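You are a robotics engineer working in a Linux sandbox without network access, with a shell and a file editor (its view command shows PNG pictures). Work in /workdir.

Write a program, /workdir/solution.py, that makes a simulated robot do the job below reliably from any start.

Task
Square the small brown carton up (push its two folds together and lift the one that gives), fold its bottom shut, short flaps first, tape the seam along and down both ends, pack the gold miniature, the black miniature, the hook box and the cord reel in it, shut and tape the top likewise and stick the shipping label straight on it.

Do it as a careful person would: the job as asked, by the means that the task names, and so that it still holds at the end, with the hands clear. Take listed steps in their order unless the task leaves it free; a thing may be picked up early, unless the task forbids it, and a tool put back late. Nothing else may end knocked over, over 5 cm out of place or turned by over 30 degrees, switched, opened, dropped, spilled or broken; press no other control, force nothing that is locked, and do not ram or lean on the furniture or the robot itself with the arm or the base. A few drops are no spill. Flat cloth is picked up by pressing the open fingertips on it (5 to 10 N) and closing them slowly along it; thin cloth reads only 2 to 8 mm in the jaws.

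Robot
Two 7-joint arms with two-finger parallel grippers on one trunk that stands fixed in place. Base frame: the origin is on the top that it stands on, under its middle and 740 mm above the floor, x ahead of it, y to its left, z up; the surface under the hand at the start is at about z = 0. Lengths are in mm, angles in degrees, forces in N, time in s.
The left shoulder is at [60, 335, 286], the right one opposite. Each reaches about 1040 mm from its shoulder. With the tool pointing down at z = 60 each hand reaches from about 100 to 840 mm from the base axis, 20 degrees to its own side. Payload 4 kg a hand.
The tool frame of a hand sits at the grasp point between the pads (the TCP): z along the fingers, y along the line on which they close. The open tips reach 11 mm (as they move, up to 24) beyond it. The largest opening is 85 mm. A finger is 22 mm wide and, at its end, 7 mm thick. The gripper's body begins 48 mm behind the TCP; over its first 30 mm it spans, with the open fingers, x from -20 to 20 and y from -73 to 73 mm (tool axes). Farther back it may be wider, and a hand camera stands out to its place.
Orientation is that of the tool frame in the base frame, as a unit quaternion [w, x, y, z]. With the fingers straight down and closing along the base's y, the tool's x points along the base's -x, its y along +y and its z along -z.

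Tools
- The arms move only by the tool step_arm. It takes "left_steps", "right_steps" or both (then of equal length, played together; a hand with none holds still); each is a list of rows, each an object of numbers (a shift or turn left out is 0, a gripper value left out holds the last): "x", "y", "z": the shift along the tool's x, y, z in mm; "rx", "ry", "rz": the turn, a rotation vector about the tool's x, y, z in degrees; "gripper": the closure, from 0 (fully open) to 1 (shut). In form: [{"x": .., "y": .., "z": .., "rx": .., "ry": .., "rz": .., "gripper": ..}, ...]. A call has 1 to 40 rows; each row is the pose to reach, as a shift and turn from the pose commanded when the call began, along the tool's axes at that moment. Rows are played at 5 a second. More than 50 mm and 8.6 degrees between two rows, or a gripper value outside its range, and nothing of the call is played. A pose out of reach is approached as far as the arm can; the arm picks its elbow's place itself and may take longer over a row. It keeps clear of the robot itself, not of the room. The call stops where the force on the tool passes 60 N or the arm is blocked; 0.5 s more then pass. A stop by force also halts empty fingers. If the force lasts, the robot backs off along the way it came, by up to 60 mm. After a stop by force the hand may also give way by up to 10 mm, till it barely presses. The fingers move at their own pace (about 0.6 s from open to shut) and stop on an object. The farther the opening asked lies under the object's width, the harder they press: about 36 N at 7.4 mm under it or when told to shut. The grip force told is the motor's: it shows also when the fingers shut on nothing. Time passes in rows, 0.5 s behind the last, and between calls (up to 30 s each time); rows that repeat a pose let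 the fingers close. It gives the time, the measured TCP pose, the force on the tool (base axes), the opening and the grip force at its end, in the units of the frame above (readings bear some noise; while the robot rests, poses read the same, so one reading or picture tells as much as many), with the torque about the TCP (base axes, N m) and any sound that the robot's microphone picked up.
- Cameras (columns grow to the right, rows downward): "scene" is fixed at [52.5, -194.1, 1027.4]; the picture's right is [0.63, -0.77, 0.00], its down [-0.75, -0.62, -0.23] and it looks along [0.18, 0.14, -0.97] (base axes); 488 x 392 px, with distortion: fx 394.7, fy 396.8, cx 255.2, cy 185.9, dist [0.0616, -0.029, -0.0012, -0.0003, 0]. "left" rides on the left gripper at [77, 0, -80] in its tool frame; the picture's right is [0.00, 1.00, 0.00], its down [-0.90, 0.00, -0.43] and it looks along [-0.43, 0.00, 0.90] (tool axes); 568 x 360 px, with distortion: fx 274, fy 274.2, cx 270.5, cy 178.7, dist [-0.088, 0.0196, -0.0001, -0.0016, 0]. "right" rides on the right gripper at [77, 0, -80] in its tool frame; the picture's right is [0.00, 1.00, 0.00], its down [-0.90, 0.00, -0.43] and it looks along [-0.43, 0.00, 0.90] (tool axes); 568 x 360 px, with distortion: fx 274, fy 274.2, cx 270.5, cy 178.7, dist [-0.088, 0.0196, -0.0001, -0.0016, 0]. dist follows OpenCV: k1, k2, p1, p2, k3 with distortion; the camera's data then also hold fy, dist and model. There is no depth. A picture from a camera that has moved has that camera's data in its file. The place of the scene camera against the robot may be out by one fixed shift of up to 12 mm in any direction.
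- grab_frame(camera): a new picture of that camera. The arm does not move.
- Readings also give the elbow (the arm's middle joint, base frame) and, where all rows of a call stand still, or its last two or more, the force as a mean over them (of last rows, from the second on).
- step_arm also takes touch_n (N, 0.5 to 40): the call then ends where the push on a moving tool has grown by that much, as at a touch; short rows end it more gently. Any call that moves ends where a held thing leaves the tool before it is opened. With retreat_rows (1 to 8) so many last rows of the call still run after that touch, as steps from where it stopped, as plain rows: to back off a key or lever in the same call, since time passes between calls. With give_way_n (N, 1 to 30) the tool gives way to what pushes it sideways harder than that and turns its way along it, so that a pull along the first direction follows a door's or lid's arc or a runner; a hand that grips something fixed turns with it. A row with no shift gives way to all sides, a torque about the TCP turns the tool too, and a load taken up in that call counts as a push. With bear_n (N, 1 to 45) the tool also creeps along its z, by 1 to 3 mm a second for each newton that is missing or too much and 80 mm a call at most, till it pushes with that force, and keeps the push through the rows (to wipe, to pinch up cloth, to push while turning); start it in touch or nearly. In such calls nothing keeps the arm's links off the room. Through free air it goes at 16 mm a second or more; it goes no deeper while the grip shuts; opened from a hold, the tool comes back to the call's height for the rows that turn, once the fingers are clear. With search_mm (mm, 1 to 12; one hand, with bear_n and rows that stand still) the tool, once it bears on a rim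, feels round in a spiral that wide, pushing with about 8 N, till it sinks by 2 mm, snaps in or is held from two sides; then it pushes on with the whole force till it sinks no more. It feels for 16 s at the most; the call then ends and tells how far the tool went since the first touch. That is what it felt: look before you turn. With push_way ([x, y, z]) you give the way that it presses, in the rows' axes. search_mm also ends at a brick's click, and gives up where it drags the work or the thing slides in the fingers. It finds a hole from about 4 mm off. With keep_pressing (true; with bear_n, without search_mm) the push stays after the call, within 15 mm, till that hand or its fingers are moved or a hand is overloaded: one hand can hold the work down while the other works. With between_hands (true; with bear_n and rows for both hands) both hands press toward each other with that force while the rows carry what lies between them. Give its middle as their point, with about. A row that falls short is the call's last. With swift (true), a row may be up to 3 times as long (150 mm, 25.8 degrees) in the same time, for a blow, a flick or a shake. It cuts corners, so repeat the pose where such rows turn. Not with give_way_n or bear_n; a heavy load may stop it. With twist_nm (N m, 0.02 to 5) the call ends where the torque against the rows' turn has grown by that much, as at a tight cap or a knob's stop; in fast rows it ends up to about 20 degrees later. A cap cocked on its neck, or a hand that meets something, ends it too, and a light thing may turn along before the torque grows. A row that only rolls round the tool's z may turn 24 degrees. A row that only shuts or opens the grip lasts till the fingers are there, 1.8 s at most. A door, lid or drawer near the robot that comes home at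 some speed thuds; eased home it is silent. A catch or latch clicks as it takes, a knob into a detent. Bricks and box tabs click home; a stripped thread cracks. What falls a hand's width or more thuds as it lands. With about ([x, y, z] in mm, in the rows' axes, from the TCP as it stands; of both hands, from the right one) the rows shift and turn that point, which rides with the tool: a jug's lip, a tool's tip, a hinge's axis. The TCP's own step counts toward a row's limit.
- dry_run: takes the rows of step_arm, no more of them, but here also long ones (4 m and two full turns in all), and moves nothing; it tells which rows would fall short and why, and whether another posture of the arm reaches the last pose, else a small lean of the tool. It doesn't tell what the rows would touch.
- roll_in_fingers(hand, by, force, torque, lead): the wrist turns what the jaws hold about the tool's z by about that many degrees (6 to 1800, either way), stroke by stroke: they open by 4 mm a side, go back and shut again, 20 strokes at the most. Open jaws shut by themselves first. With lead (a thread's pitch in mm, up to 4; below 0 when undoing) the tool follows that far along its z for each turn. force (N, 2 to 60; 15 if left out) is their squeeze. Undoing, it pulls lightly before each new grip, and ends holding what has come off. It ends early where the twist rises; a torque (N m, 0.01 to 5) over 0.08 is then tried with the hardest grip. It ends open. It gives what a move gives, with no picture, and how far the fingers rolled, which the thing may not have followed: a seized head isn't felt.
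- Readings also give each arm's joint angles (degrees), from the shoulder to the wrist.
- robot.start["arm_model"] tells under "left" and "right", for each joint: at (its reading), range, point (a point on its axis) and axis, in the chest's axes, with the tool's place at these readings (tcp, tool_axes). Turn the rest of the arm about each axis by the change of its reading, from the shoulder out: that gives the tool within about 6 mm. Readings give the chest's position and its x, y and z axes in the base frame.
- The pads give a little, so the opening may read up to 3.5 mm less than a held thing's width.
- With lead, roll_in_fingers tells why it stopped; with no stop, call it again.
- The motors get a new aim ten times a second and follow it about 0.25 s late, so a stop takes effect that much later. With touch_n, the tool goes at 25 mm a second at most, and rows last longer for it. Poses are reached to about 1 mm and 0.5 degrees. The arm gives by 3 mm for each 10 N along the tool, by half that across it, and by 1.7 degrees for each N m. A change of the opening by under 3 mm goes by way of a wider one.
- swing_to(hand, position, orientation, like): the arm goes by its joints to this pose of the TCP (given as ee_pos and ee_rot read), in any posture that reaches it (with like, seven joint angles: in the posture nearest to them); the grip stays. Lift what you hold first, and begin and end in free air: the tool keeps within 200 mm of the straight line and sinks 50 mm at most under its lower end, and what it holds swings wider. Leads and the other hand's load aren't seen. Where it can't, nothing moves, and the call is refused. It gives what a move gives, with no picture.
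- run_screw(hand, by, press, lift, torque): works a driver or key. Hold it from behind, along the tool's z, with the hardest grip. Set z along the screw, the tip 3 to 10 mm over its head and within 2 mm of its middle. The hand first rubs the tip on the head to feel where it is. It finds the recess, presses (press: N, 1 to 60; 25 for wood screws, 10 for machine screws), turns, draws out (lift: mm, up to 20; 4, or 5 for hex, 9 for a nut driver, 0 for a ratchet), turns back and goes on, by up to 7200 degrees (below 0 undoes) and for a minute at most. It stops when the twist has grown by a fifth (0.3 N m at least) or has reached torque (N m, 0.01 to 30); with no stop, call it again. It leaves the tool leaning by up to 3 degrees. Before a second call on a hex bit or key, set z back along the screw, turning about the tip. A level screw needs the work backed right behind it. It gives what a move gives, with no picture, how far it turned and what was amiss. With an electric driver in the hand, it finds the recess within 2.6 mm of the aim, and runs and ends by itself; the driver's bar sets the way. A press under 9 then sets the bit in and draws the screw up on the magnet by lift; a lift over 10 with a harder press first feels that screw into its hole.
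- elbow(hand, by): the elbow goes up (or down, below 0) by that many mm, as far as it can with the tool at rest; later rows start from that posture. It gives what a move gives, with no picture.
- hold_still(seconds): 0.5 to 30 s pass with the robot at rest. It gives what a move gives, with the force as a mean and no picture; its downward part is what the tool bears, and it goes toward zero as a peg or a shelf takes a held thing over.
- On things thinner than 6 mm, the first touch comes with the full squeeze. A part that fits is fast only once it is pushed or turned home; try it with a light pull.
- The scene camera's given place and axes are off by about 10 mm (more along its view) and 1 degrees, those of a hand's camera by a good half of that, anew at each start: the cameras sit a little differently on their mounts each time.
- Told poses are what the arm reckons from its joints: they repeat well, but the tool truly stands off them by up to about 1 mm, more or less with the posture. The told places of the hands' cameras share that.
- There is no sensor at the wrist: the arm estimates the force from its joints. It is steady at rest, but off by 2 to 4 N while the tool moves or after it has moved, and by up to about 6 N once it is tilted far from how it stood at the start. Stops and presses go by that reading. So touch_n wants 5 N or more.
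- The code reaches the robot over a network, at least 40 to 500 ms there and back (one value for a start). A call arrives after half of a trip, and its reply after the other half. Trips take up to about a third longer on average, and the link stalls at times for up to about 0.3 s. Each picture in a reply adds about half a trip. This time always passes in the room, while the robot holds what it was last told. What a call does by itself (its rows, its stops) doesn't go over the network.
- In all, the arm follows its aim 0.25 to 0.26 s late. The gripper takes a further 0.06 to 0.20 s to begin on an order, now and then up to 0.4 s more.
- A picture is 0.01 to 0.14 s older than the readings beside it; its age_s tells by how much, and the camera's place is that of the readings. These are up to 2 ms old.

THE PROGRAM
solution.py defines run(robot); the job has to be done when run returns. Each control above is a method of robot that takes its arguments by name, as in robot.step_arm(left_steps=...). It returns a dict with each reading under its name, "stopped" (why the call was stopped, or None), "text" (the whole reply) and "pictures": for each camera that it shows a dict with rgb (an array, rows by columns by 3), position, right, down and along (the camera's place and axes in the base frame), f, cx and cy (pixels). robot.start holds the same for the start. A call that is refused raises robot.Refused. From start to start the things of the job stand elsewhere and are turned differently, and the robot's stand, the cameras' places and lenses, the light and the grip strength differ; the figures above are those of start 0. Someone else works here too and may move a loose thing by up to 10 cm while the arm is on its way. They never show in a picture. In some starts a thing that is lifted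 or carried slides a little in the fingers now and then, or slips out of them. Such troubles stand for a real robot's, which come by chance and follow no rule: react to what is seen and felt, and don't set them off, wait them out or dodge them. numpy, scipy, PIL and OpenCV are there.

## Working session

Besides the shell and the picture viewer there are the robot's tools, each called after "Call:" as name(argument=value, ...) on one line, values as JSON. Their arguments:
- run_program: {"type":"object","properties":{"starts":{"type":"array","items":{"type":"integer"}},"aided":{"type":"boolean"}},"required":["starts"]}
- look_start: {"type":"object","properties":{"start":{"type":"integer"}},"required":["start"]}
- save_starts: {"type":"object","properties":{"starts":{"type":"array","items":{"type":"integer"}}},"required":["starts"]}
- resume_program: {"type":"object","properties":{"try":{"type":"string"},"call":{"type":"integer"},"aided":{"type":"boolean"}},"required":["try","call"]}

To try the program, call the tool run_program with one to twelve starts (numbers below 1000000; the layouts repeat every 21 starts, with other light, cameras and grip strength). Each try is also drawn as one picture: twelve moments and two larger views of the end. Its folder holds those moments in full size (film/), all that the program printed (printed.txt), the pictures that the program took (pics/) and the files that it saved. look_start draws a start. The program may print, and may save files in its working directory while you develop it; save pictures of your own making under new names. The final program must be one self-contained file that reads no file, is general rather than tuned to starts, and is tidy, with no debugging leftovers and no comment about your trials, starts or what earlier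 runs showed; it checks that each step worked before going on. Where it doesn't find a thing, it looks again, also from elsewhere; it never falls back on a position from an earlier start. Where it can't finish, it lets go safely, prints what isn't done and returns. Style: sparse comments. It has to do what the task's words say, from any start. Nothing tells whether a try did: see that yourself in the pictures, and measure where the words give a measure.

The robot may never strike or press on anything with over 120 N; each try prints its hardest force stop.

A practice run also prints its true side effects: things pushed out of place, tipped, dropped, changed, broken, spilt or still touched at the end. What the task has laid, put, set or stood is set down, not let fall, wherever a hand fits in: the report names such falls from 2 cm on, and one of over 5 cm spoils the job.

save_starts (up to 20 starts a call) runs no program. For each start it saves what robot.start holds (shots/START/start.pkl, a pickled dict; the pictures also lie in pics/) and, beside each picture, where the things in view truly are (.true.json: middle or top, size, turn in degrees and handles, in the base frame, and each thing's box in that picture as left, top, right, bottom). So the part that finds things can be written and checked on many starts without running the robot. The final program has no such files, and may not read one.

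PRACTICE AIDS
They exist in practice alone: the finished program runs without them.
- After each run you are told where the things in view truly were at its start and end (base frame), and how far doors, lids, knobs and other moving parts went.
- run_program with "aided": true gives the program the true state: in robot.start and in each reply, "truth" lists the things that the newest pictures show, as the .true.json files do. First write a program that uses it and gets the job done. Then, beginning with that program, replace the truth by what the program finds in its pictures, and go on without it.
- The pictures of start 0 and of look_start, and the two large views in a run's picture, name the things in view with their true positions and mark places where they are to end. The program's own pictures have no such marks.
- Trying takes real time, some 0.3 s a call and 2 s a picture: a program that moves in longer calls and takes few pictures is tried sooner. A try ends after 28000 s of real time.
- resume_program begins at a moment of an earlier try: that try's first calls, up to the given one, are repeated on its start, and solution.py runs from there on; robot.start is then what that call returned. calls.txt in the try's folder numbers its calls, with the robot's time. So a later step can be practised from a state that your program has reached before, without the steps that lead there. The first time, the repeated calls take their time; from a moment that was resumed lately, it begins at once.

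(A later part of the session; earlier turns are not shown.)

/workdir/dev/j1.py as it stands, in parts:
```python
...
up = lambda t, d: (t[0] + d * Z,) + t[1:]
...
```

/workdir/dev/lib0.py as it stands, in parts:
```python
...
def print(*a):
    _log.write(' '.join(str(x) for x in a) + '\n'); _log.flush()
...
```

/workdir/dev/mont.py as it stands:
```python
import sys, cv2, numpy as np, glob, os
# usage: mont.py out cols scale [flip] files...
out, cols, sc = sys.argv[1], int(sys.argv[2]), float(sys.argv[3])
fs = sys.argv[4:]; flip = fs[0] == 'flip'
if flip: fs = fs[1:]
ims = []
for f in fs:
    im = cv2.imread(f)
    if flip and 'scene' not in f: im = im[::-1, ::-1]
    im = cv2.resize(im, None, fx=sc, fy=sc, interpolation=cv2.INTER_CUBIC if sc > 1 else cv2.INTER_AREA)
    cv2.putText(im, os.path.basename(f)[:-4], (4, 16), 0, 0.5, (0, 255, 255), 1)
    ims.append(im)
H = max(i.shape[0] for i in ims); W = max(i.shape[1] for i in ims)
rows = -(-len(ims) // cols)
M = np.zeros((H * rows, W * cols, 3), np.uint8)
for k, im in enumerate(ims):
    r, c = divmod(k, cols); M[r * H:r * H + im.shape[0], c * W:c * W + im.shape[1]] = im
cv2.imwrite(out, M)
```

Call:
run_program(starts=[0,3,10,14,5,7], aided=true)

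```text
start 0: the program ran to its end; ended at 61 s after 27 calls; force stops 0; side effects: none; picture: runs/044_start0/film.png
truly, at the start (base frame, mm): gold miniature middle [44.0, 195.0, 51.0], turned 89.0 degrees; small brown carton inside top [88.0, -98.0, 99.0], turned -98.0 degrees; black miniature middle [109.0, 194.0, 51.0], turned 89.0 degrees; hook box middle [257.0, 192.0, 24.0], turned 89.0 degrees; cord reel middle [178.0, 193.0, 30.0], turned 89.0 degrees; shipping label middle [312.0, -312.0, 75.0], turned -86.0 degrees; blue team shirt middle [654.0, 220.0, 31.0], its own corners (two of the hem, then the upper outer ends) [[686.0, 232.0, 9.0], [660.0, 238.0, 1.0], [596.0, 307.0, 1.0], [681.0, 121.0, 2.0]], the middle of its top edge [610.0, 204.0, 2.0], 21% lying open; carton leaflet middle [583.0, -138.0, 133.0], turned -88.0 degrees; label feeder middle [338.0, -310.0, 38.0], turned -86.0 degrees; order board middle [154.0, 194.0, 6.0], turned 89.0 degrees; small brown carton left top flap middle [228.0, -102.0, 9.0], turned to 0.0 degrees (shut 90.0, open 0.0); small brown carton front top flap middle [230.0, -117.0, 2.0], turned to 0.0 degrees (shut 90.0, open 0.0); small brown carton back top flap middle [205.0, -306.0, 12.0], turned to 0.0 degrees (shut 90.0, open 0.0)
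truly, at the end (base frame, mm): small brown carton middle [132.0, -104.0, 2.0], turned -98.0 degrees; gold miniature middle [44.0, 195.0, 51.0], turned 89.0 degrees; small brown carton inside top [88.0, -98.0, 99.0], turned -98.0 degrees; black miniature middle [109.0, 194.0, 51.0], turned 89.0 degrees; hook box middle [257.0, 192.0, 24.0], turned 89.0 degrees; cord reel middle [178.0, 193.0, 30.0], turned 89.0 degrees; shipping label middle [312.0, -312.0, 75.0], turned -86.0 degrees; red tape gun middle [138.0, -496.0, 29.0], turned 6.0 degrees; label feeder middle [338.0, -310.0, 38.0], turned -86.0 degrees; small brown carton back top flap middle [205.0, -306.0, 12.0], turned to 0.0 degrees (shut 90.0, open 0.0); small brown carton right top flap middle [199.0, -320.0, 5.0], turned to -0.0 degrees (shut 90.0, open 0.0); small brown carton back wall middle [107.0, -292.0, 12.0], turned to 178.0 degrees (shut 90.0, open 0.0); small brown carton back bottom flap middle [9.0, -279.0, 12.0], turned to 0.0 degrees (shut 90.0, open 0.0); order board middle [154.0, 194.0, 6.0], turned 89.0 degrees
truly, parts that move: small brown carton left top flap turns from 90 (shut) to 0 (open) degrees: 0 at the start, 0 to 0 on the way, 0 at the end; small brown carton front top flap turns from 90 (shut) to 0 (open) degrees: 0 at the start, 0 to 0 on the way, 0 at the end; small brown carton back top flap turns from 90 (shut) to 0 (open) degrees: 0 at the start, 0 to 0 on the way, 0 at the end; small brown carton back wall turns from 90 (shut) to 0 (open) degrees: 178 at the start, 178 to 178 on the way, 178 at the end; small brown carton left wall turns from 90 (shut) to 0 (open) degrees: 2 at the start, 2 to 2 on the way, 2 at the end; small brown carton left bottom flap turns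 from 90 (shut) to 0 (open) degrees: 0 at the start, 0 to 0 on the way, 0 at the end; small brown carton back bottom flap turns from 90 (shut) to 0 (open) degrees: 0 at the start, 0 to 0 on the way, 0 at the end; small brown carton front bottom flap turns from 90 (shut) to 0 (open) degrees: 0 at the start, 0 to 0 on the way, 0 at the end

start 3: the program ran to its end; ended at 55 s after 25 calls; force stops 0; side effects: none; picture: runs/044_start3/film.png
truly, at the start (base frame, mm): small brown carton middle [164.0, -89.0, 2.0], turned -121.0 degrees; gold miniature middle [233.0, 102.0, 51.0], turned -180.0 degrees; small brown carton inside top [126.0, -66.0, 99.0], turned -121.0 degrees; black miniature middle [232.0, 167.0, 51.0], turned -180.0 degrees; hook box middle [231.0, 315.0, 24.0], turned -180.0 degrees; cord reel middle [232.0, 236.0, 30.0], turned -180.0 degrees; shipping label middle [323.0, -329.0, 75.0], turned -88.0 degrees; carton leaflet middle [575.0, -177.0, 133.0], turned -82.0 degrees; small brown carton left top flap middle [253.0, -125.0, 9.0], turned to 0.0 degrees (shut 90.0, open 0.0); small brown carton front top flap middle [249.0, -140.0, 2.0], turned to 0.0 degrees (shut 90.0, open 0.0); order board middle [232.0, 212.0, 6.0], turned -180.0 degrees; label feeder middle [349.0, -328.0, 38.0], turned -88.0 degrees; small brown carton left wall middle [172.0, -76.0, 9.0], turned to 2.0 degrees (shut 90.0, open 0.0); blue team shirt middle [654.0, 221.0, 31.0], its own corners (two of the hem, then the upper outer ends) [[686.0, 232.0, 9.0], [660.0, 239.0, 1.0], [596.0, 307.0, 1.0], [681.0, 121.0, 2.0]], the middle of its top edge [610.0, 204.0, 2.0], 21% lying open; small brown carton back top flap middle [151.0,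 -303.0, 12.0], turned to 0.0 degrees (shut 90.0, open 0.0)
truly, at the end (base frame, mm): small brown carton middle [164.0, -89.0, 2.0], turned -121.0 degrees; gold miniature middle [233.0, 102.0, 51.0], turned -180.0 degrees; small brown carton inside top [126.0, -66.0, 99.0], turned -121.0 degrees; black miniature middle [232.0, 167.0, 51.0], turned -180.0 degrees; hook box middle [231.0, 315.0, 24.0], turned -180.0 degrees; cord reel middle [232.0, 236.0, 30.0], turned -180.0 degrees; shipping label middle [323.0, -329.0, 75.0], turned -88.0 degrees; red tape gun middle [146.0, -528.0, 29.0], turned -5.0 degrees; label feeder middle [349.0, -328.0, 38.0], turned -88.0 degrees; small brown carton back top flap middle [151.0, -303.0, 12.0], turned to 0.0 degrees (shut 90.0, open 0.0); order board middle [232.0, 212.0, 6.0], turned -180.0 degrees; small brown carton back wall middle [66.0, -252.0, 12.0], turned to 178.0 degrees (shut 90.0, open 0.0); small brown carton front top flap middle [249.0, -140.0, 2.0], turned to 0.0 degrees (shut 90.0, open 0.0); small brown carton left top flap middle [253.0, -125.0, 9.0], turned to 0.0 degrees (shut 90.0, open 0.0)
truly, parts that move: small brown carton left top flap turns from 90 (shut) to 0 (open) degrees: 0 at the start, 0 to 0 on the way, 0 at the end; small brown carton front top flap turns from 90 (shut) to 0 (open) degrees: 0 at the start, 0 to 0 on the way, 0 at the end; small brown carton left wall turns from 90 (shut) to 0 (open) degrees: 2 at the start, 2 to 2 on the way, 2 at the end; small brown carton back top flap turns from 90 (shut) to 0 (open) degrees: 0 at the start, 0 to 0 on the way, 0 at the end; small brown carton back wall turns from 90 (shut) to 0 (open) degrees: 178 at the start, 178 to 178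 on the way, 178 at the end; small brown carton left bottom flap turns from 90 (shut) to 0 (open) degrees: 0 at the start, 0 to 0 on the way, 0 at the end; small brown carton front bottom flap turns from 90 (shut) to 0 (open) degrees: 0 at the start, 0 to 0 on the way, 0 at the end

start 10: the program ran to its end; ended at 64 s after 26 calls; force stops 0; side effects: none; picture: runs/044_start10/film.png
truly, at the start (base frame, mm): gold miniature middle [278.0, 171.0, 51.0], turned -77.0 degrees; small brown carton inside top [78.0, -126.0, 99.0], turned -94.0 degrees; black miniature middle [215.0, 157.0, 51.0], turned -77.0 degrees; hook box middle [71.0, 124.0, 24.0], turned -77.0 degrees; cord reel middle [148.0, 142.0, 30.0], turned -77.0 degrees; shipping label middle [321.0, -366.0, 75.0], turned -83.0 degrees; label feeder middle [347.0, -363.0, 38.0], turned -83.0 degrees; carton leaflet middle [568.0, -243.0, 133.0], turned -90.0 degrees; small brown carton back top flap middle [206.0, -326.0, 12.0], turned to 0.0 degrees (shut 90.0, open 0.0); small brown carton front top flap middle [221.0, -137.0, 2.0], turned to 0.0 degrees (shut 90.0, open 0.0); small brown carton left top flap middle [218.0, -122.0, 9.0], turned to 0.0 degrees (shut 90.0, open 0.0); blue team shirt middle [654.0, 170.0, 31.0], its own corners (two of the hem, then the upper outer ends) [[686.0, 182.0, 9.0], [660.0, 188.0, 1.0], [596.0, 257.0, 1.0], [681.0, 71.0, 2.0]], the middle of its top edge [610.0, 154.0, 2.0], 21% lying open; small brown carton back wall middle [108.0, -319.0, 12.0], turned to 178.0 degrees (shut 90.0, open 0.0); red tape gun middle [200.0, -533.0, 29.0], turned 1.0 degrees; small brown carton left wall middle [124.0, -114.0, 9.0], turned to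 2.0 degrees (shut 90.0, open 0.0)
truly, at the end (base frame, mm): small brown carton middle [122.0, -129.0, 2.0], turned -94.0 degrees; gold miniature middle [278.0, 171.0, 51.0], turned -77.0 degrees; small brown carton inside top [78.0, -126.0, 99.0], turned -94.0 degrees; black miniature middle [215.0, 157.0, 51.0], turned -77.0 degrees; hook box middle [71.0, 124.0, 24.0], turned -77.0 degrees; cord reel middle [148.0, 142.0, 30.0], turned -77.0 degrees; shipping label middle [321.0, -366.0, 75.0], turned -83.0 degrees; red tape gun middle [200.0, -533.0, 29.0], turned 1.0 degrees; label feeder middle [347.0, -363.0, 38.0], turned -83.0 degrees; small brown carton back top flap middle [206.0, -326.0, 12.0], turned to 0.0 degrees (shut 90.0, open 0.0); small brown carton back wall middle [108.0, -319.0, 12.0], turned to 178.0 degrees (shut 90.0, open 0.0); small brown carton back bottom flap middle [9.0, -311.0, 12.0], turned to 0.0 degrees (shut 90.0, open 0.0); carton leaflet middle [568.0, -243.0, 133.0], turned -90.0 degrees; small brown carton front top flap middle [221.0, -137.0, 2.0], turned to 0.0 degrees (shut 90.0, open 0.0); small brown carton left top flap middle [218.0, -122.0, 9.0], turned to 0.0 degrees (shut 90.0, open 0.0)
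truly, parts that move: small brown carton back top flap turns from 90 (shut) to 0 (open) degrees: 0 at the start, 0 to 0 on the way, 0 at the end; small brown carton front top flap turns from 90 (shut) to 0 (open) degrees: 0 at the start, 0 to 0 on the way, 0 at the end; small brown carton left top flap turns from 90 (shut) to 0 (open) degrees: 0 at the start, 0 to 0 on the way, 0 at the end; small brown carton back wall turns from 90 (shut) to 0 (open) degrees: 178 at the start, 178 to 178 on the way, 178 at the end; small brown carton left wall turns from 90 (shut) to 0 (open) degrees: 2 at the start, 2 to 2 on the way, 2 at the end; small brown carton left bottom flap turns from 90 (shut) to 0 (open) degrees: 0 at the start, 0 to 0 on the way, 0 at the end; small brown carton front bottom flap turns from 90 (shut) to 0 (open) degrees: 0 at the start, 0 to 0 on the way, 0 at the end; small brown carton back bottom flap turns from 90 (shut) to 0 (open) degrees: 0 at the start, 0 to 0 on the way, 0 at the end

start 14: the program ran to its end; ended at 66 s after 26 calls; force stops 0; side effects: none; picture: runs/044_start14/film.png
truly, at the start (base frame, mm): gold miniature middle [329.0, 177.0, 51.0], turned -95.0 degrees; small brown carton inside top [114.0, -38.0, 99.0], turned -104.0 degrees; black miniature middle [264.0, 183.0, 51.0], turned -95.0 degrees; hook box middle [117.0, 196.0, 24.0], turned -95.0 degrees; cord reel middle [195.0, 189.0, 30.0], turned -95.0 degrees; shipping label middle [320.0, -266.0, 75.0], turned -93.0 degrees; carton leaflet middle [570.0, -52.0, 133.0], turned -90.0 degrees; label feeder middle [346.0, -267.0, 38.0], turned -93.0 degrees; small brown carton left top flap middle [253.0, -56.0, 9.0], turned to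 0.0 degrees (shut 90.0, open 0.0); small brown carton front top flap middle [253.0, -72.0, 2.0], turned to 0.0 degrees (shut 90.0, open 0.0); order board middle [219.0, 187.0, 6.0], turned -95.0 degrees; blue team shirt middle [654.0, 270.0, 31.0], its own corners (two of the hem, then the upper outer ends) [[686.0, 282.0, 9.0], [660.0, 288.0, 1.0], [596.0, 357.0, 1.0], [681.0, 171.0, 2.0]], the middle of its top edge [610.0, 254.0, 2.0], 21% lying open; small brown carton back top flap middle [208.0, -256.0, 12.0], turned to 0.0 degrees (shut 90.0, open 0.0); small brown carton left wall middle [161.0, -34.0, 9.0], turned to 2.0 degrees (shut 90.0, open 0.0)
truly, at the end (base frame, mm): small brown carton middle [157.0, -48.0, 2.0], turned -104.0 degrees; gold miniature middle [329.0, 177.0, 51.0], turned -95.0 degrees; small brown carton inside top [114.0, -38.0, 99.0], turned -104.0 degrees; black miniature middle [264.0, 183.0, 51.0], turned -95.0 degrees; hook box middle [117.0, 196.0, 24.0], turned -95.0 degrees; cord reel middle [195.0, 189.0, 30.0], turned -95.0 degrees; shipping label middle [320.0, -266.0, 75.0], turned -93.0 degrees; red tape gun middle [203.0, -459.0, 29.0], turned 2.0 degrees; label feeder middle [346.0, -267.0, 38.0], turned -93.0 degrees; small brown carton right top flap middle [200.0, -270.0, 5.0], turned to -0.0 degrees (shut 90.0, open 0.0); small brown carton back top flap middle [208.0, -256.0, 12.0], turned to 0.0 degrees (shut 90.0, open 0.0); small brown carton back wall middle [112.0, -233.0, 12.0], turned to 178.0 degrees (shut 90.0, open 0.0); order board middle [219.0, 187.0, 6.0], turned -95.0 degrees
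truly, parts that move: small brown carton left top flap turns from 90 (shut) to 0 (open) degrees: 0 at the start, 0 to 0 on the way, 0 at the end; small brown carton front top flap turns from 90 (shut) to 0 (open) degrees: 0 at the start, 0 to 0 on the way, 0 at the end; small brown carton back top flap turns from 90 (shut) to 0 (open) degrees: 0 at the start, 0 to 0 on the way, 0 at the end; small brown carton left wall turns from 90 (shut) to 0 (open) degrees: 2 at the start, 2 to 2 on the way, 2 at the end; small brown carton back wall turns from 90 (shut) to 0 (open) degrees: 178 at the start, 178 to 178 on the way, 178 at the end; small brown carton left bottom flap turns from 90 (shut) to 0 (open) degrees: 0 at the start, 0 to 0 on the way, 0 at the end; small brown carton front bottom flap turns from 90 (shut) to 0 (open) degrees: 0 at the start, 0 to 0 on the way, 0 at the end; small brown carton back bottom flap turns from 90 (shut) to 0 (open) degrees: 0 at the start, 0 to 0 on the way, 0 at the end

start 5: the program ran to its end; ended at 63 s after 27 calls; force stops 0; side effects: none; picture: runs/044_start5/film.png
truly, at the start (base frame, mm): gold miniature middle [305.0, 116.0, 51.0], turned -150.0 degrees; small brown carton inside top [70.0, -71.0, 99.0], turned -90.0 degrees; black miniature middle [273.0, 173.0, 51.0], turned -150.0 degrees; hook box middle [200.0, 302.0, 24.0], turned -150.0 degrees; cord reel middle [239.0, 233.0, 30.0], turned -150.0 degrees; shipping label middle [339.0, -346.0, 75.0], turned -90.0 degrees; carton leaflet middle [540.0, -166.0, 133.0], turned -90.0 degrees; order board middle [251.0, 212.0, 6.0], turned -150.0 degrees; label feeder middle [365.0, -346.0, 38.0], turned -90.0 degrees; blue team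 shirt middle [654.0, 221.0, 31.0], its own corners (two of the hem, then the upper outer ends) [[686.0, 232.0, 9.0], [660.0, 239.0, 1.0], [596.0, 307.0, 1.0], [681.0, 121.0, 2.0]], the middle of its top edge [610.0, 204.0, 2.0], 21% lying open; small brown carton left top flap middle [210.0, -56.0, 9.0], turned to 0.0 degrees (shut 90.0, open 0.0); small brown carton front top flap middle [214.0, -71.0, 2.0], turned to 0.0 degrees (shut 90.0, open 0.0); small brown carton back top flap middle [214.0, -261.0, 12.0], turned to 0.0 degrees (shut 90.0, open 0.0)
truly, at the end (base frame, mm): small brown carton middle [115.0, -71.0, 2.0], turned -90.0 degrees; gold miniature middle [305.0, 116.0, 51.0], turned -150.0 degrees; small brown carton inside top [70.0, -71.0, 99.0], turned -90.0 degrees; black miniature middle [273.0, 173.0, 51.0], turned -150.0 degrees; hook box middle [200.0, 302.0, 24.0], turned -150.0 degrees; cord reel middle [239.0, 233.0, 30.0], turned -150.0 degrees; shipping label middle [339.0, -346.0, 75.0], turned -90.0 degrees; red tape gun middle [130.0, -481.0, 29.0], turned 5.0 degrees; label feeder middle [365.0, -346.0, 38.0], turned -90.0 degrees; small brown carton right top flap middle [210.0, -276.0, 5.0], turned to -0.0 degrees (shut 90.0, open 0.0); small brown carton back top flap middle [214.0, -261.0, 12.0], turned to 0.0 degrees (shut 90.0, open 0.0); small brown carton right wall middle [115.0, -276.0, 5.0], turned to 2.0 degrees (shut 90.0, open 0.0); small brown carton back wall middle [115.0, -261.0, 12.0], turned to 178.0 degrees (shut 90.0, open 0.0); order board middle [251.0, 212.0, 6.0], turned -150.0 degrees; small brown carton back bottom flap middle [16.0, -261.0, 12.0], turned to 0.0 degrees (shut 90.0, open 0.0)
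truly, parts that move: small brown carton left top flap turns from 90 (shut) to 0 (open) degrees: 0 at the start, 0 to 0 on the way, 0 at the end; small brown carton front top flap turns from 90 (shut) to 0 (open) degrees: 0 at the start, 0 to 0 on the way, 0 at the end; small brown carton back top flap turns from 90 (shut) to 0 (open) degrees: 0 at the start, 0 to 0 on the way, 0 at the end; small brown carton back wall turns from 90 (shut) to 0 (open) degrees: 178 at the start, 178 to 178 on the way, 178 at the end; small brown carton left wall turns from 90 (shut) to 0 (open) degrees: 2 at the start, 2 to 2 on the way, 2 at the end; small brown carton back bottom flap turns from 90 (shut) to 0 (open) degrees: 0 at the start, 0 to 0 on the way, 0 at the end; small brown carton left bottom flap turns from 90 (shut) to 0 (open) degrees: 0 at the start, 0 to 0 on the way, 0 at the end; small brown carton right top flap turns from 90 (shut) to 0 (open) degrees: -0 at the start, -0 to -0 on the way, -0 at the end

start 7: the program ran to its end; ended at 58 s after 29 calls; force stops 0; side effects: none; picture: runs/044_start7/film.png
truly, at the start (base frame, mm): small brown carton middle [169.0, -116.0, 2.0], turned -101.0 degrees; gold miniature middle [373.0, 191.0, 51.0], turned -75.0 degrees; small brown carton inside top [126.0, -108.0, 99.0], turned -101.0 degrees; black miniature middle [310.0, 175.0, 51.0], turned -75.0 degrees; hook box middle [167.0, 138.0, 24.0], turned -75.0 degrees; cord reel middle [243.0, 158.0, 30.0], turned -75.0 degrees; shipping label middle [338.0, -343.0, 75.0], turned -92.0 degrees; carton leaflet middle [564.0, -176.0, 133.0], turned -87.0 degrees; label feeder middle [364.0, -344.0, 38.0], turned -92.0 degrees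; order board middle [266.0, 164.0, 6.0], turned -75.0 degrees; blue team shirt middle [654.0, 221.0, 31.0], its own corners (two of the hem, then the upper outer ends) [[686.0, 232.0, 9.0], [660.0, 239.0, 1.0], [596.0, 307.0, 1.0], [681.0, 121.0, 2.0]], the middle of its top edge [610.0, 204.0, 2.0], 21% lying open; small brown carton back top flap middle [231.0, -321.0, 12.0], turned to 0.0 degrees (shut 90.0, open 0.0); small brown carton front top flap middle [266.0, -135.0, 2.0], turned to 0.0 degrees (shut 90.0, open 0.0); small brown carton left top flap middle [265.0, -119.0, 9.0], turned to 0.0 degrees (shut 90.0, open 0.0)
truly, at the end (base frame, mm): small brown carton middle [169.0, -116.0, 2.0], turned -101.0 degrees; gold miniature middle [373.0, 191.0, 51.0], turned -75.0 degrees; small brown carton inside top [126.0, -108.0, 99.0], turned -101.0 degrees; black miniature middle [310.0, 175.0, 51.0], turned -75.0 degrees; hook box middle [167.0, 138.0, 24.0], turned -75.0 degrees; cord reel middle [243.0, 158.0, 30.0], turned -75.0 degrees; shipping label middle [338.0, -343.0, 75.0], turned -92.0 degrees; red tape gun middle [125.0, -512.0, 29.0], turned 0.0 degrees; label feeder middle [364.0, -344.0, 38.0], turned -92.0 degrees; small brown carton back top flap middle [231.0, -321.0, 12.0], turned to 0.0 degrees (shut 90.0, open 0.0); small brown carton back wall middle [134.0, -303.0, 12.0], turned to 178.0 degrees (shut 90.0, open 0.0); small brown carton back bottom flap middle [37.0, -285.0, 12.0], turned to 0.0 degrees (shut 90.0, open 0.0); order board middle [266.0, 164.0, 6.0], turned -75.0 degrees; small brown carton front top flap middle [266.0, -135.0, 2.0], turned to 0.0 degrees (shut 90.0, open 0.0); small brown carton left top flap middle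 [265.0, -119.0, 9.0], turned to 0.0 degrees (shut 90.0, open 0.0)
truly, parts that move: small brown carton back top flap turns from 90 (shut) to 0 (open) degrees: 0 at the start, 0 to 0 on the way, 0 at the end; small brown carton front top flap turns from 90 (shut) to 0 (open) degrees: 0 at the start, 0 to 0 on the way, 0 at the end; small brown carton left top flap turns from 90 (shut) to 0 (open) degrees: 0 at the start, 0 to 0 on the way, 0 at the end; small brown carton back wall turns from 90 (shut) to 0 (open) degrees: 178 at the start, 178 to 178 on the way, 178 at the end; small brown carton left wall turns from 90 (shut) to 0 (open) degrees: 2 at the start, 2 to 2 on the way, 2 at the end; small brown carton left bottom flap turns from 90 (shut) to 0 (open) degrees: 0 at the start, 0 to 0 on the way, 0 at the end; small brown carton back bottom flap turns from 90 (shut) to 0 (open) degrees: 0 at the start, 0 to 0 on the way, 0 at the end; small brown carton front bottom flap turns from 90 (shut) to 0 (open) degrees: 0 at the start, 0 to 0 on the way, 0 at the end
```

```bash
cd /workdir; ls -d runs/* | tail -6; d=$(ls -d runs/*start3 | tail -1); ls $d/pics; python3 dev/mont.py m0.png 3 0.9 $(ls $d/pics/*left.png $d/pics/*right.png)
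```

```text
runs/044_start0
runs/044_start10
runs/044_start14
runs/044_start3
runs/044_start5
runs/044_start7
000_left.json
000_left.png
000_right.json
000_right.png
000_scene.json
000_scene.png
002_left.json
002_left.png
003_right.json
003_right.png
006_left.json
006_left.png
008_left.json
008_left.png
011_left.json
011_left.png
013_left.json
013_left.png
021_right.json
021_right.png
024_right.json
024_right.png
029_right.json
029_right.png
033_right.json
033_right.png
```

View /workdir/m0.png

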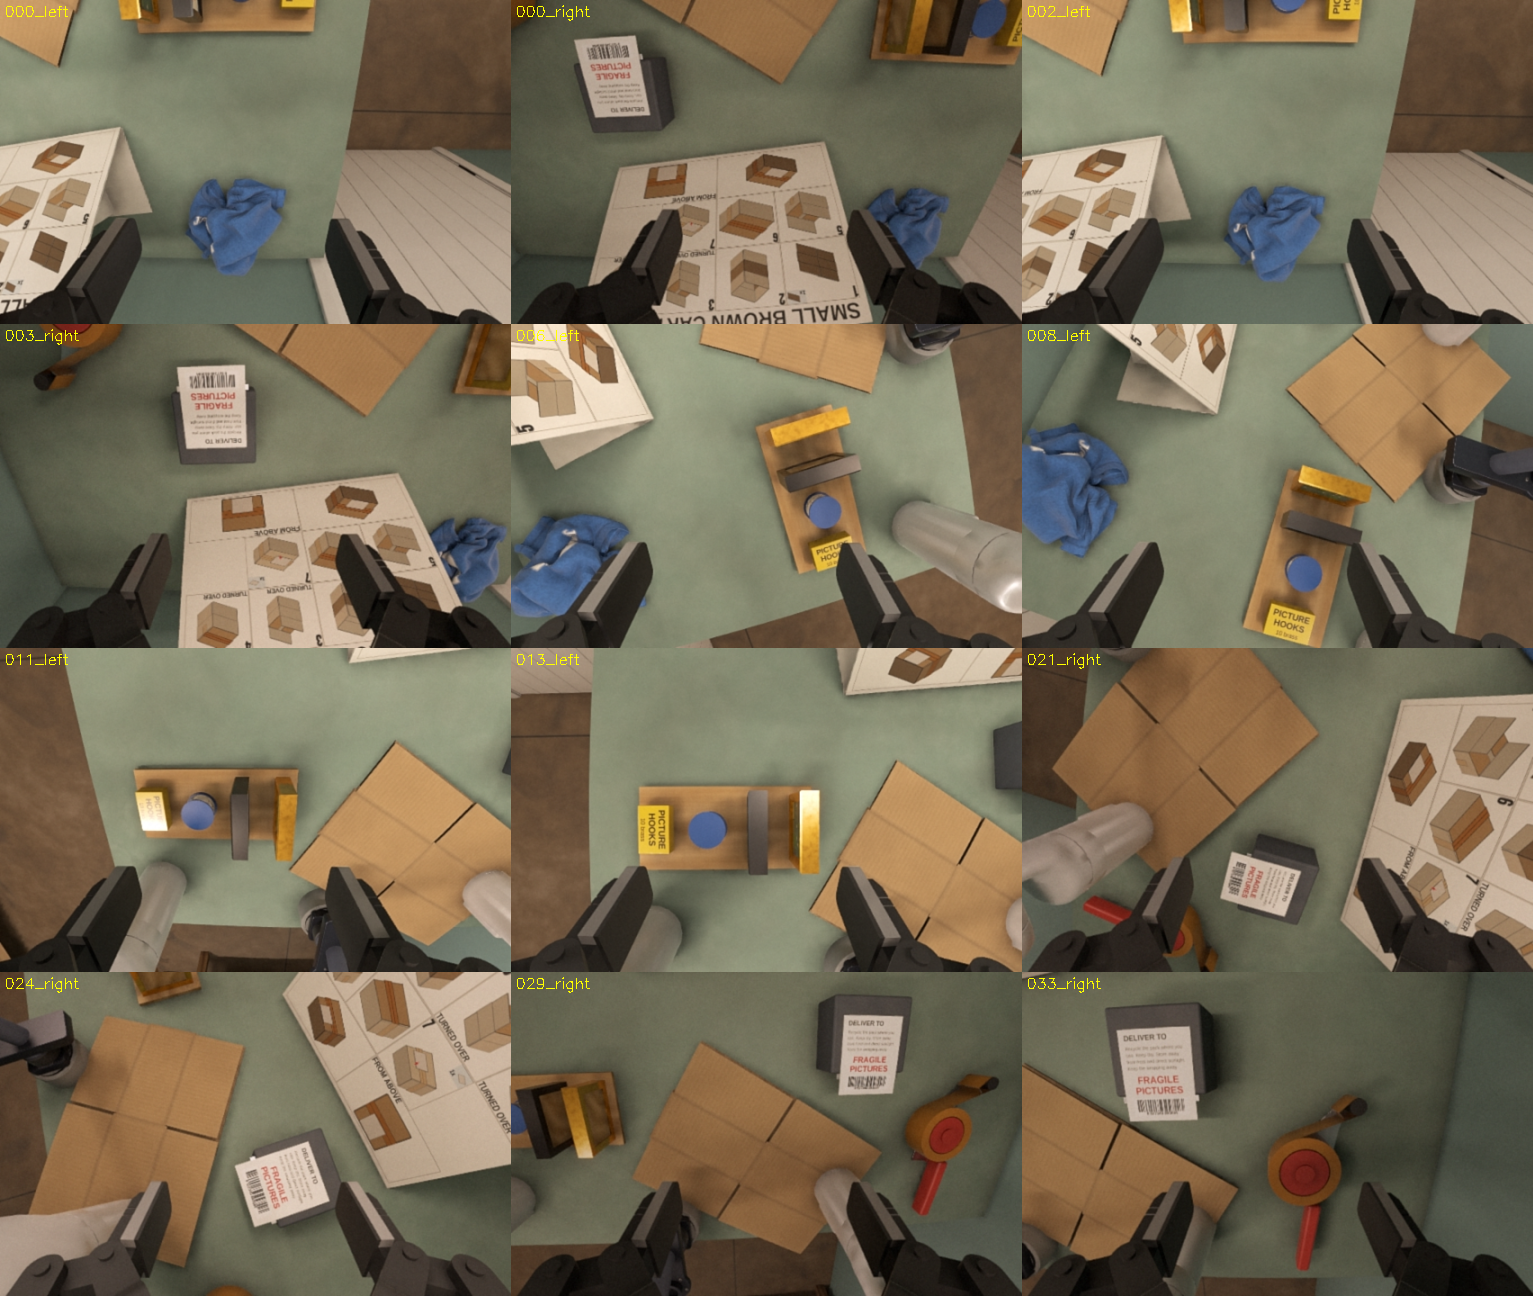

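```bash
mkdir -p /workdir/src; cd /workdir; cat > src/p0.py <<'EOF'
"""Makes up the small brown carton, packs it, tapes it and labels it. Lengths in mm, angles in degrees."""
from itertools import combinations, product

import cv2
import numpy as np
from scipy.optimize import least_squares
from scipy.spatial.transform import Rotation

X, Y, Z = np.eye(3)
HANDS = ('left', 'right')


class Trouble(Exception):
    pass


# ---------------------------------------------------------------- geometry

def V(*a):
    return np.array(a, float)


def unit(v):
    return v / np.linalg.norm(v, axis=-1, keepdims=True)


def rot(axis, deg):
    x, y, z = unit(axis)
    K = np.array([[0, -z, y], [z, 0, -x], [-y, x, 0]])
    return np.eye(3) + np.sin(np.radians(deg)) * K + (1 - np.cos(np.radians(deg))) * K @ K


def rvec(R):
    return np.degrees(Rotation.from_matrix(R).as_rotvec())


def rmat(v):
    return Rotation.from_rotvec(np.radians(v)).as_matrix()


def slerp(R0, R1, k):
    return R0 @ rmat(k * rvec(R0.T @ R1))


def frame(z, x):
    z = unit(z)
    x = unit(x - z * (x @ z))
    return np.column_stack([x, np.cross(z, x), z])


def heading(v):
    return np.degrees(np.arctan2(v[1], v[0]))


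def wrap(deg, period=360):
    return (deg + period / 2) % period - period / 2


def ground(p, z=0.):
    return V(p[0], p[1], z)


class Block:
    """An upright block; c is the middle of its underside."""

    def __init__(self, c, yaw, size):
        self.c, self.yaw, self.size = V(*c), float(yaw), V(*size)
        self.R = rot(Z, yaw)

    def at(self, x=0., y=0., z=0.):
        return self.c + self.R @ V(x, y, z)

    def corners(self):
        return self.c + np.array(list(product((-.5, .5), (-.5, .5), (0, 1)))) * self.size @ self.R.T

    def distance(self, P):
        d = np.abs((P - self.at(z=self.size[2] / 2)) @ self.R) - self.size / 2
        return np.linalg.norm(np.maximum(d, 0), axis=-1) + np.minimum(d.max(-1), 0)


def rod_distance(P, a, b):
    t = np.clip((P - a) @ (b - a) / ((b - a) @ (b - a)), 0, 1)
    return np.linalg.norm(P - a - t[..., None] * (b - a), axis=-1)


# ---------------------------------------------------------------- the arms

JOINTS = np.array([[60, 330, 157.6], [60, 335.4, 285.9], [60, 341.8, 496.3], [60, 335.4, 706.6],
                   [60, 329, 915], [60, 328.8, 1021], [60, 328.7, 1188.4], [60, 328.7, 1330.5]])
AXES = np.array([-Z, Y, Z, Y, Z, Y, Z])
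LOW, HIGH = V(-175, -126, -175, 2, -175, -117, -175), V(175, 126, 175, 145, 175, 117, 175)
SIDE = {'left': 1, 'right': -1}
CAMERA = V(77, 0, -80)


def forward(hand, q):
    """Tool position and axes, joint positions and joint axes."""
    mirror = V(1, SIDE[hand], 1)
    P, A = JOINTS * mirror, AXES * mirror * SIDE[hand]
    R, p, points, axes = np.eye(3), P[0], [], []
    for j in range(7):
        points.append(p)
        axes.append(R @ A[j])
        R = R @ rot(A[j], q[j])
        p = p + R @ (P[j + 1] - P[j])
    return p, R * V(-1, -1, 1), np.array(points), np.array(axes)


def inverse(hand, p, R, q):
    """Joint angles near q, with its third joint kept, and the error left."""
    q = V(*q)
    for _ in range(50):
        p1, R1, points, axes = forward(hand, q)
        e = np.r_[(p - p1) / 300, np.radians(rvec(R @ R1.T))]
        if np.abs(e).max() < 3e-4:
            break
        J = np.vstack([np.cross(axes, p1 - points).T / 300, axes.T])
        J[:, 2] = 0
        dq = J.T @ np.linalg.solve(J @ J.T + 3e-4 * np.eye(6), e)
        q += np.degrees(dq * min(1, .5 / (np.abs(dq).max() + 1e-9)))
        q[[0, 4, 6]] = wrap(q[[0, 4, 6]])
    return q, np.abs(e).max()


def posture(hand, p, R, swivel=0):
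    """Elbow-up joint angles for a pose, and their margin to the limits (below 0: out of reach)."""
    wrist = p - 309.5 * R[:, 2] - JOINTS[1] * V(1, SIDE[hand], 1)
    for q5, q7 in ((0, 90), (0, -90), (70, 0), (-70, 0)):
        q, error = inverse(hand, p, R, [-SIDE[hand] * heading(wrist), 20, swivel, 110, q5, 50, q7])
        if abs(q[4]) > 90:
            q[4:] = wrap(q[4] + 180), -q[5], wrap(q[6] + 180)
        if error < 1e-3:
            return q, np.minimum(q - LOW, HIGH - q).min()
    return q, -90.


def reach(width):
    """How far the fingertips stand out beyond the TCP."""
    return np.interp(width, [0, 20, 45, 65, 85], [24, 23.7, 21.5, 17.5, 11])


def hand_balls(width):
    """The hand as balls (x, y, z, radius) in the tool frame; the first twelve are the fingertips."""
    r, k = reach(width), 43 + .12 * width
    balls = [(x, s * (width / 2 + 4), r - d, 5.5) for d in (5, 18, 32) for s in (-1, 1) for x in (-6, 6)]
    balls += [(0, s * (width / 2 + 12), r - 48, 14) for s in (-1, 1)]
    balls += [(0, y * k, -65, 20) for y in (-1, -.5, 0, .5, 1)]
    balls += [(80, 0, -88, 19), (55, 0, -105, 16), (42, 20, -152, 25), (42, -20, -152, 25)]
    return np.array(balls + [(0, 0, z, 42) for z in (-105, -140, -180, -225, -270)] + [(0, 0, -309, 50)])


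def placed(balls, p, R):
    return np.c_[p + balls[:, :3] @ R.T, balls[:, 3]]


def arm_balls(hand, q, width):
    """Hand, then six balls of the forearm, then the elbow and seven of the upper arm."""
    p, R, J, _ = forward(hand, q)
    links = [np.r_[J[5] + (J[3] - J[5]) * t, 44] for t in np.linspace(.15, .85, 6)] + [np.r_[J[3], 58]]
    links += [np.r_[J[3] + (J[1] - J[3]) * t, 46] for t in np.linspace(.12, .88, 7)]
    return np.vstack([placed(hand_balls(width), p, R), links])


def touching(point, R, out, width=0.):
    """Pose and opening at which the foremost edge of the fingertips meets a surface (normal: out) at point."""
    k = np.clip(R.T @ out / .06, -1, 1)
    return point - R @ V(-11 * k[0], -(7 + width / 2) * k[1], reach(width)), R, width


def rolling(point, R, out, width=0.):
    """Like touching, but the fingertips roll over the surface as it turns, and don't slide."""
    k = np.clip(R.T @ out / .06, -1, 1)
    edge = R @ V(-11 * k[0], -(7 + width / 2) * k[1], 0)
    along = edge - out * (edge @ out)
    return touching(point + along * np.linalg.norm(edge) / max(np.linalg.norm(along), 1e-6), R, out, width)


def shifted(pose, by):
    return (pose[0] + by,) + tuple(pose[1:])


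def looking(eye, target, up):
    """The pose whose camera sits at eye and looks at target, with the picture's top toward up."""
    R = frame(target - eye, up) @ rot(Y, 25.46)
    return eye - R @ CAMERA, R
EOF
cat > src/p1.py <<'EOF'


# ---------------------------------------------------------------- pictures

class View:
    """A picture of a hand camera. mount holds the camera's true turn and shift against its told place."""

    def __init__(self, picture, mount):
        self.rgb = np.asarray(picture['rgb'], np.uint8)
        self.K = np.array([[picture['f'], 0, picture['cx']], [0, picture.get('fy', picture['f']), picture['cy']], [0, 0, 1]])
        self.dist = V(*picture.get('dist', [0] * 5))
        self.told = V(*picture['position']), np.column_stack([picture[k] for k in ('right', 'down', 'along')])
        self.mount = mount
        self.hidden = np.zeros(self.rgb.shape[:2], np.uint8)

    def pose(self):
        p, R = self.told
        return p + R @ self.mount[3:], R @ rmat(self.mount[:3])

    def pixels(self, P):
        p, R = self.pose()
        Q = (P - p) @ R
        x, y = (Q[..., i] / np.maximum(Q[..., 2], 1) for i in (0, 1))
        k1, k2, p1, p2, k3 = self.dist
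        r = np.minimum(x * x + y * y, 2.2)
        s = 1 + r * (k1 + r * (k2 + r * k3))
        return np.stack([self.K[0, 0] * (x * s + 2 * p1 * x * y + p2 * (r + 2 * x * x)) + self.K[0, 2],
                         self.K[1, 1] * (y * s + p1 * (r + 2 * y * y) + 2 * p2 * x * y) + self.K[1, 2]], -1)

    def own_rays(self, pixels):
        xy = cv2.undistortPoints(np.float64(pixels).reshape(-1, 1, 2), self.K, self.dist)[:, 0]
        return unit(np.c_[xy, np.ones(len(xy))])

    def hide(self, balls):
        p, R = self.pose()
        for ball in balls:
            d = ball[:3] - p
            if d @ R[:, 2] > ball[3] + 5:
                A = frame(d, R[:, 0] + 1e-3)
                r = ball[3] / np.sqrt(max(1 - (ball[3] / np.linalg.norm(d)) ** 2, .1))
                t = np.linspace(0, 2 * np.pi, 12, endpoint=False)[:, None]
                rim = self.pixels(ball[:3] + r * (np.cos(t) * A[:, 0] + np.sin(t) * A[:, 1]))
                cv2.fillConvexPoly(self.hidden, cv2.convexHull(np.clip(rim, -3000, 3000).astype(np.int32)), 1)


def calibrate(views, mounts):
    """Finds the cameras' mounts from features that several views share; returns how many there were."""
    sift = cv2.SIFT_create(contrastThreshold=.012)
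    found = []
    for v in views:
        grey = cv2.cvtColor(v.rgb, cv2.COLOR_RGB2GRAY)
        keys, marks = sift.detectAndCompute(cv2.normalize(grey, None, 0, 255, cv2.NORM_MINMAX), 1 - v.hidden)
        # OpenCV's SIFT reports its points a quarter of a pixel too far right and down.
        found.append((v.own_rays(np.array([k.pt for k in keys]) - .25), marks))
    tracks = {}
    for i, j in combinations(range(len(views)), 2):
        (pi, Ri), (pj, Rj) = views[i].pose(), views[j].pose()
        a, b = found[i][0] @ Ri.T, found[j][0] @ Rj.T
        near = np.abs(unit(np.cross(a, pj - pi)) @ b.T) < .06
        cost = np.sqrt(np.maximum((found[i][1] ** 2).sum(1)[:, None] + (found[j][1] ** 2).sum(1) - 2 * found[i][1] @ found[j][1].T, 0))
        cost[~near] = 1e4
        two = np.partition(cost, 1, axis=1)
        for m, n in enumerate(cost.argmin(1)):
            if two[m, 0] < min(.7 * two[m, 1], 230) and cost[:, n].argmin() == m:
                track = tracks.setdefault((i, m), {(i, m)}) | tracks.setdefault((j, n), {(j, n)})
                tracks.update(dict.fromkeys(track, track))
    tracks = sorted({tuple(sorted(t)) for t in tracks.values() if len({i for i, _ in t}) == len(t)})
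    track, view = np.array([(k, i) for k, t in enumerate(tracks) for i, _ in t]).T
    rays = np.array([found[i][0][m] for t in tracks for i, m in t])
    prior = np.tile([.5, .5, .5, 4, 4, 4], len(mounts))

    def misses(x):
        for k, mount in enumerate(mounts):
            mount[:] = x[6 * k:6 * k + 6]
        p, R = (np.array(a)[view] for a in zip(*[v.pose() for v in views]))
        d = np.einsum('nij,nj->ni', R, rays)
        M = np.eye(3) - d[:, :, None] * d[:, None]
        A, B = np.tile(1e-9 * np.eye(3), (len(tracks), 1, 1)), np.zeros((len(tracks), 3, 1))
        np.add.at(A, track, M)
        np.add.at(B, track, M @ p[..., None])
        to = np.linalg.solve(A, B)[track, :, 0] - p
        return 274 * (unit(to) - d)

    x, good = np.zeros(len(prior)), np.ones(len(track), bool)
    for limit in (8, 2.5, 1.2, .9):
        bad = track[np.linalg.norm(misses(x), axis=1) > limit]
        good = ~np.isin(track, bad)
        x = least_squares(lambda x: np.r_[misses(x)[good].ravel(), .5 * x / prior], x, x_scale=prior,
                          loss='soft_l1', f_scale=limit / 4, diff_step=None, max_nfev=15).x
    misses(x)
    return len(set(track[good]))
EOF
cat > dev/data.py <<'EOF'
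import sys, json, glob, os, time, numpy as np, cv2
np.set_printoptions(precision=1, suppress=True, linewidth=170)
exec(''.join(open(f'/workdir/src/{p}.py').read() for p in ('p0', 'p1')))
def load(f, mounts):
    d = json.load(open(f[:-4] + '.json')); d['rgb'] = cv2.imread(f)[:, :, ::-1].copy(); h = 'left' if 'left' in f else 'right'
    v = View(d, mounts[h]); v.name = os.path.basename(f)[:-4]; v.hand = h
    p, R = v.told; Rt = R @ np.array([[0, 1, 0], [-.903, 0, -.43], [-.43, 0, .903]]); v.tool = p - Rt @ CAMERA, Rt
    b = placed(hand_balls(85)[:19], *v.tool); b[:, 3] += 4; v.hide(b)
    for y in (-330, 330): v.hide(np.array([(60, y, z, 55) for z in range(60, 330, 30)]))
    return v
def run_views(d, mounts=None):
    mounts = mounts or {h: np.zeros(6) for h in HANDS}
    return [load(f, mounts) for f in sorted(glob.glob(d + '/pics/*t.png'))], mounts
EOF
cat > dev/t_cal.py <<'EOF'
exec(open('/workdir/dev/data.py').read())
for d in sorted(glob.glob('/workdir/runs/044*')):
    vs, m = run_views(d); t = time.time(); n = calibrate(vs, list(m.values()))
    print(d[-7:], n, f'{time.time()-t:.1f}s', *[f'{np.round(m[h][:3]*10)/10} {m[h][3:]}' for h in HANDS])
    json.dump({h: m[h].tolist() for h in HANDS}, open(d + '/mounts.json', 'w'))
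    for sub in ([0,2,4,5,6,7], [1,3,8,9,10,11]):
        vs, m = run_views(d); n = calibrate([vs[i] for i in sub], [m[vs[sub[0]].hand]]); print('    ', n, m[vs[sub[0]].hand])
ims=[(v.rgb*(1-.5*v.hidden[...,None])).astype(np.uint8)[...,::-1] for v in vs[6:8]+vs[10:]]
cv2.imwrite('/workdir/m0.png',np.vstack([np.hstack(ims[:2]),np.hstack(ims[2:])]))
EOF
python3 dev/t_cal.py
```

```text
_start0 571 1.3s [0.2 0.1 0.3] [ 4.5  1.1 10.8] [ 0.1  0.1 -0.4] [ 2.1 -2.8  9.8]
     313 [ 0.2  0.1  0.3  4.3  1.1 10.8]
     291 [ 0.4  0.1 -0.4  1.9 -1.   9.8]
start10 818 1.7s [ 0.1 -0.4 -0.3] [-0.  -1.3 -5.2] [0.1 0.1 0. ] [ 7.7 -2.   3.8]
     216 [ 0.  -0.3 -0.2 -0.9 -1.8 -5.4]
     644 [ 0.1  0.1  0.   7.6 -1.6  3.8]
start14 463 1.5s [ 0.2 -0.3 -0.4] [-1.9 -2.9  4.2] [ 0.2  0.8 -0.4] [4.5 0.9 1.7]
     251 [ 0.2 -0.3 -0.1 -1.5 -2.4  4. ]
     258 [ 0.1  0.9 -0.3  3.9  0.7  1.6]
_start3 636 1.3s [ 0.1 -0.2  0.1] [ 5.4 -1.9  5.2] [-0.4 -0.1 -0.1] [-4.9 -0.7 -8.3]
     263 [ 0.1 -0.2 -0.   5.2 -2.1  5.9]
     424 [-0.4 -0.1 -0.1 -4.8 -0.5 -8.7]
_start5 532 1.6s [0.3 0.1 0. ] [2.2 3.1 5.3] [ 0.1 -0.1 -0.4] [-3.2  1.  -1.3]
     235 [0.3 0.1 0.  2.2 3.2 6.9]
     399 [ 0.1 -0.1 -0.5 -3.3  0.9 -1.3]
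_start7 660 1.5s [-0.   0.  -0.2] [-2.4  2.1  1.2] [-0.3  0.   0.7] [-4.4  1.9 16.5]
     225 [-0.  -0.  -0.1 -2.4  2.   1.1]
     470 [-0.2 -0.   0.7 -4.1  2.2 16.3]
```

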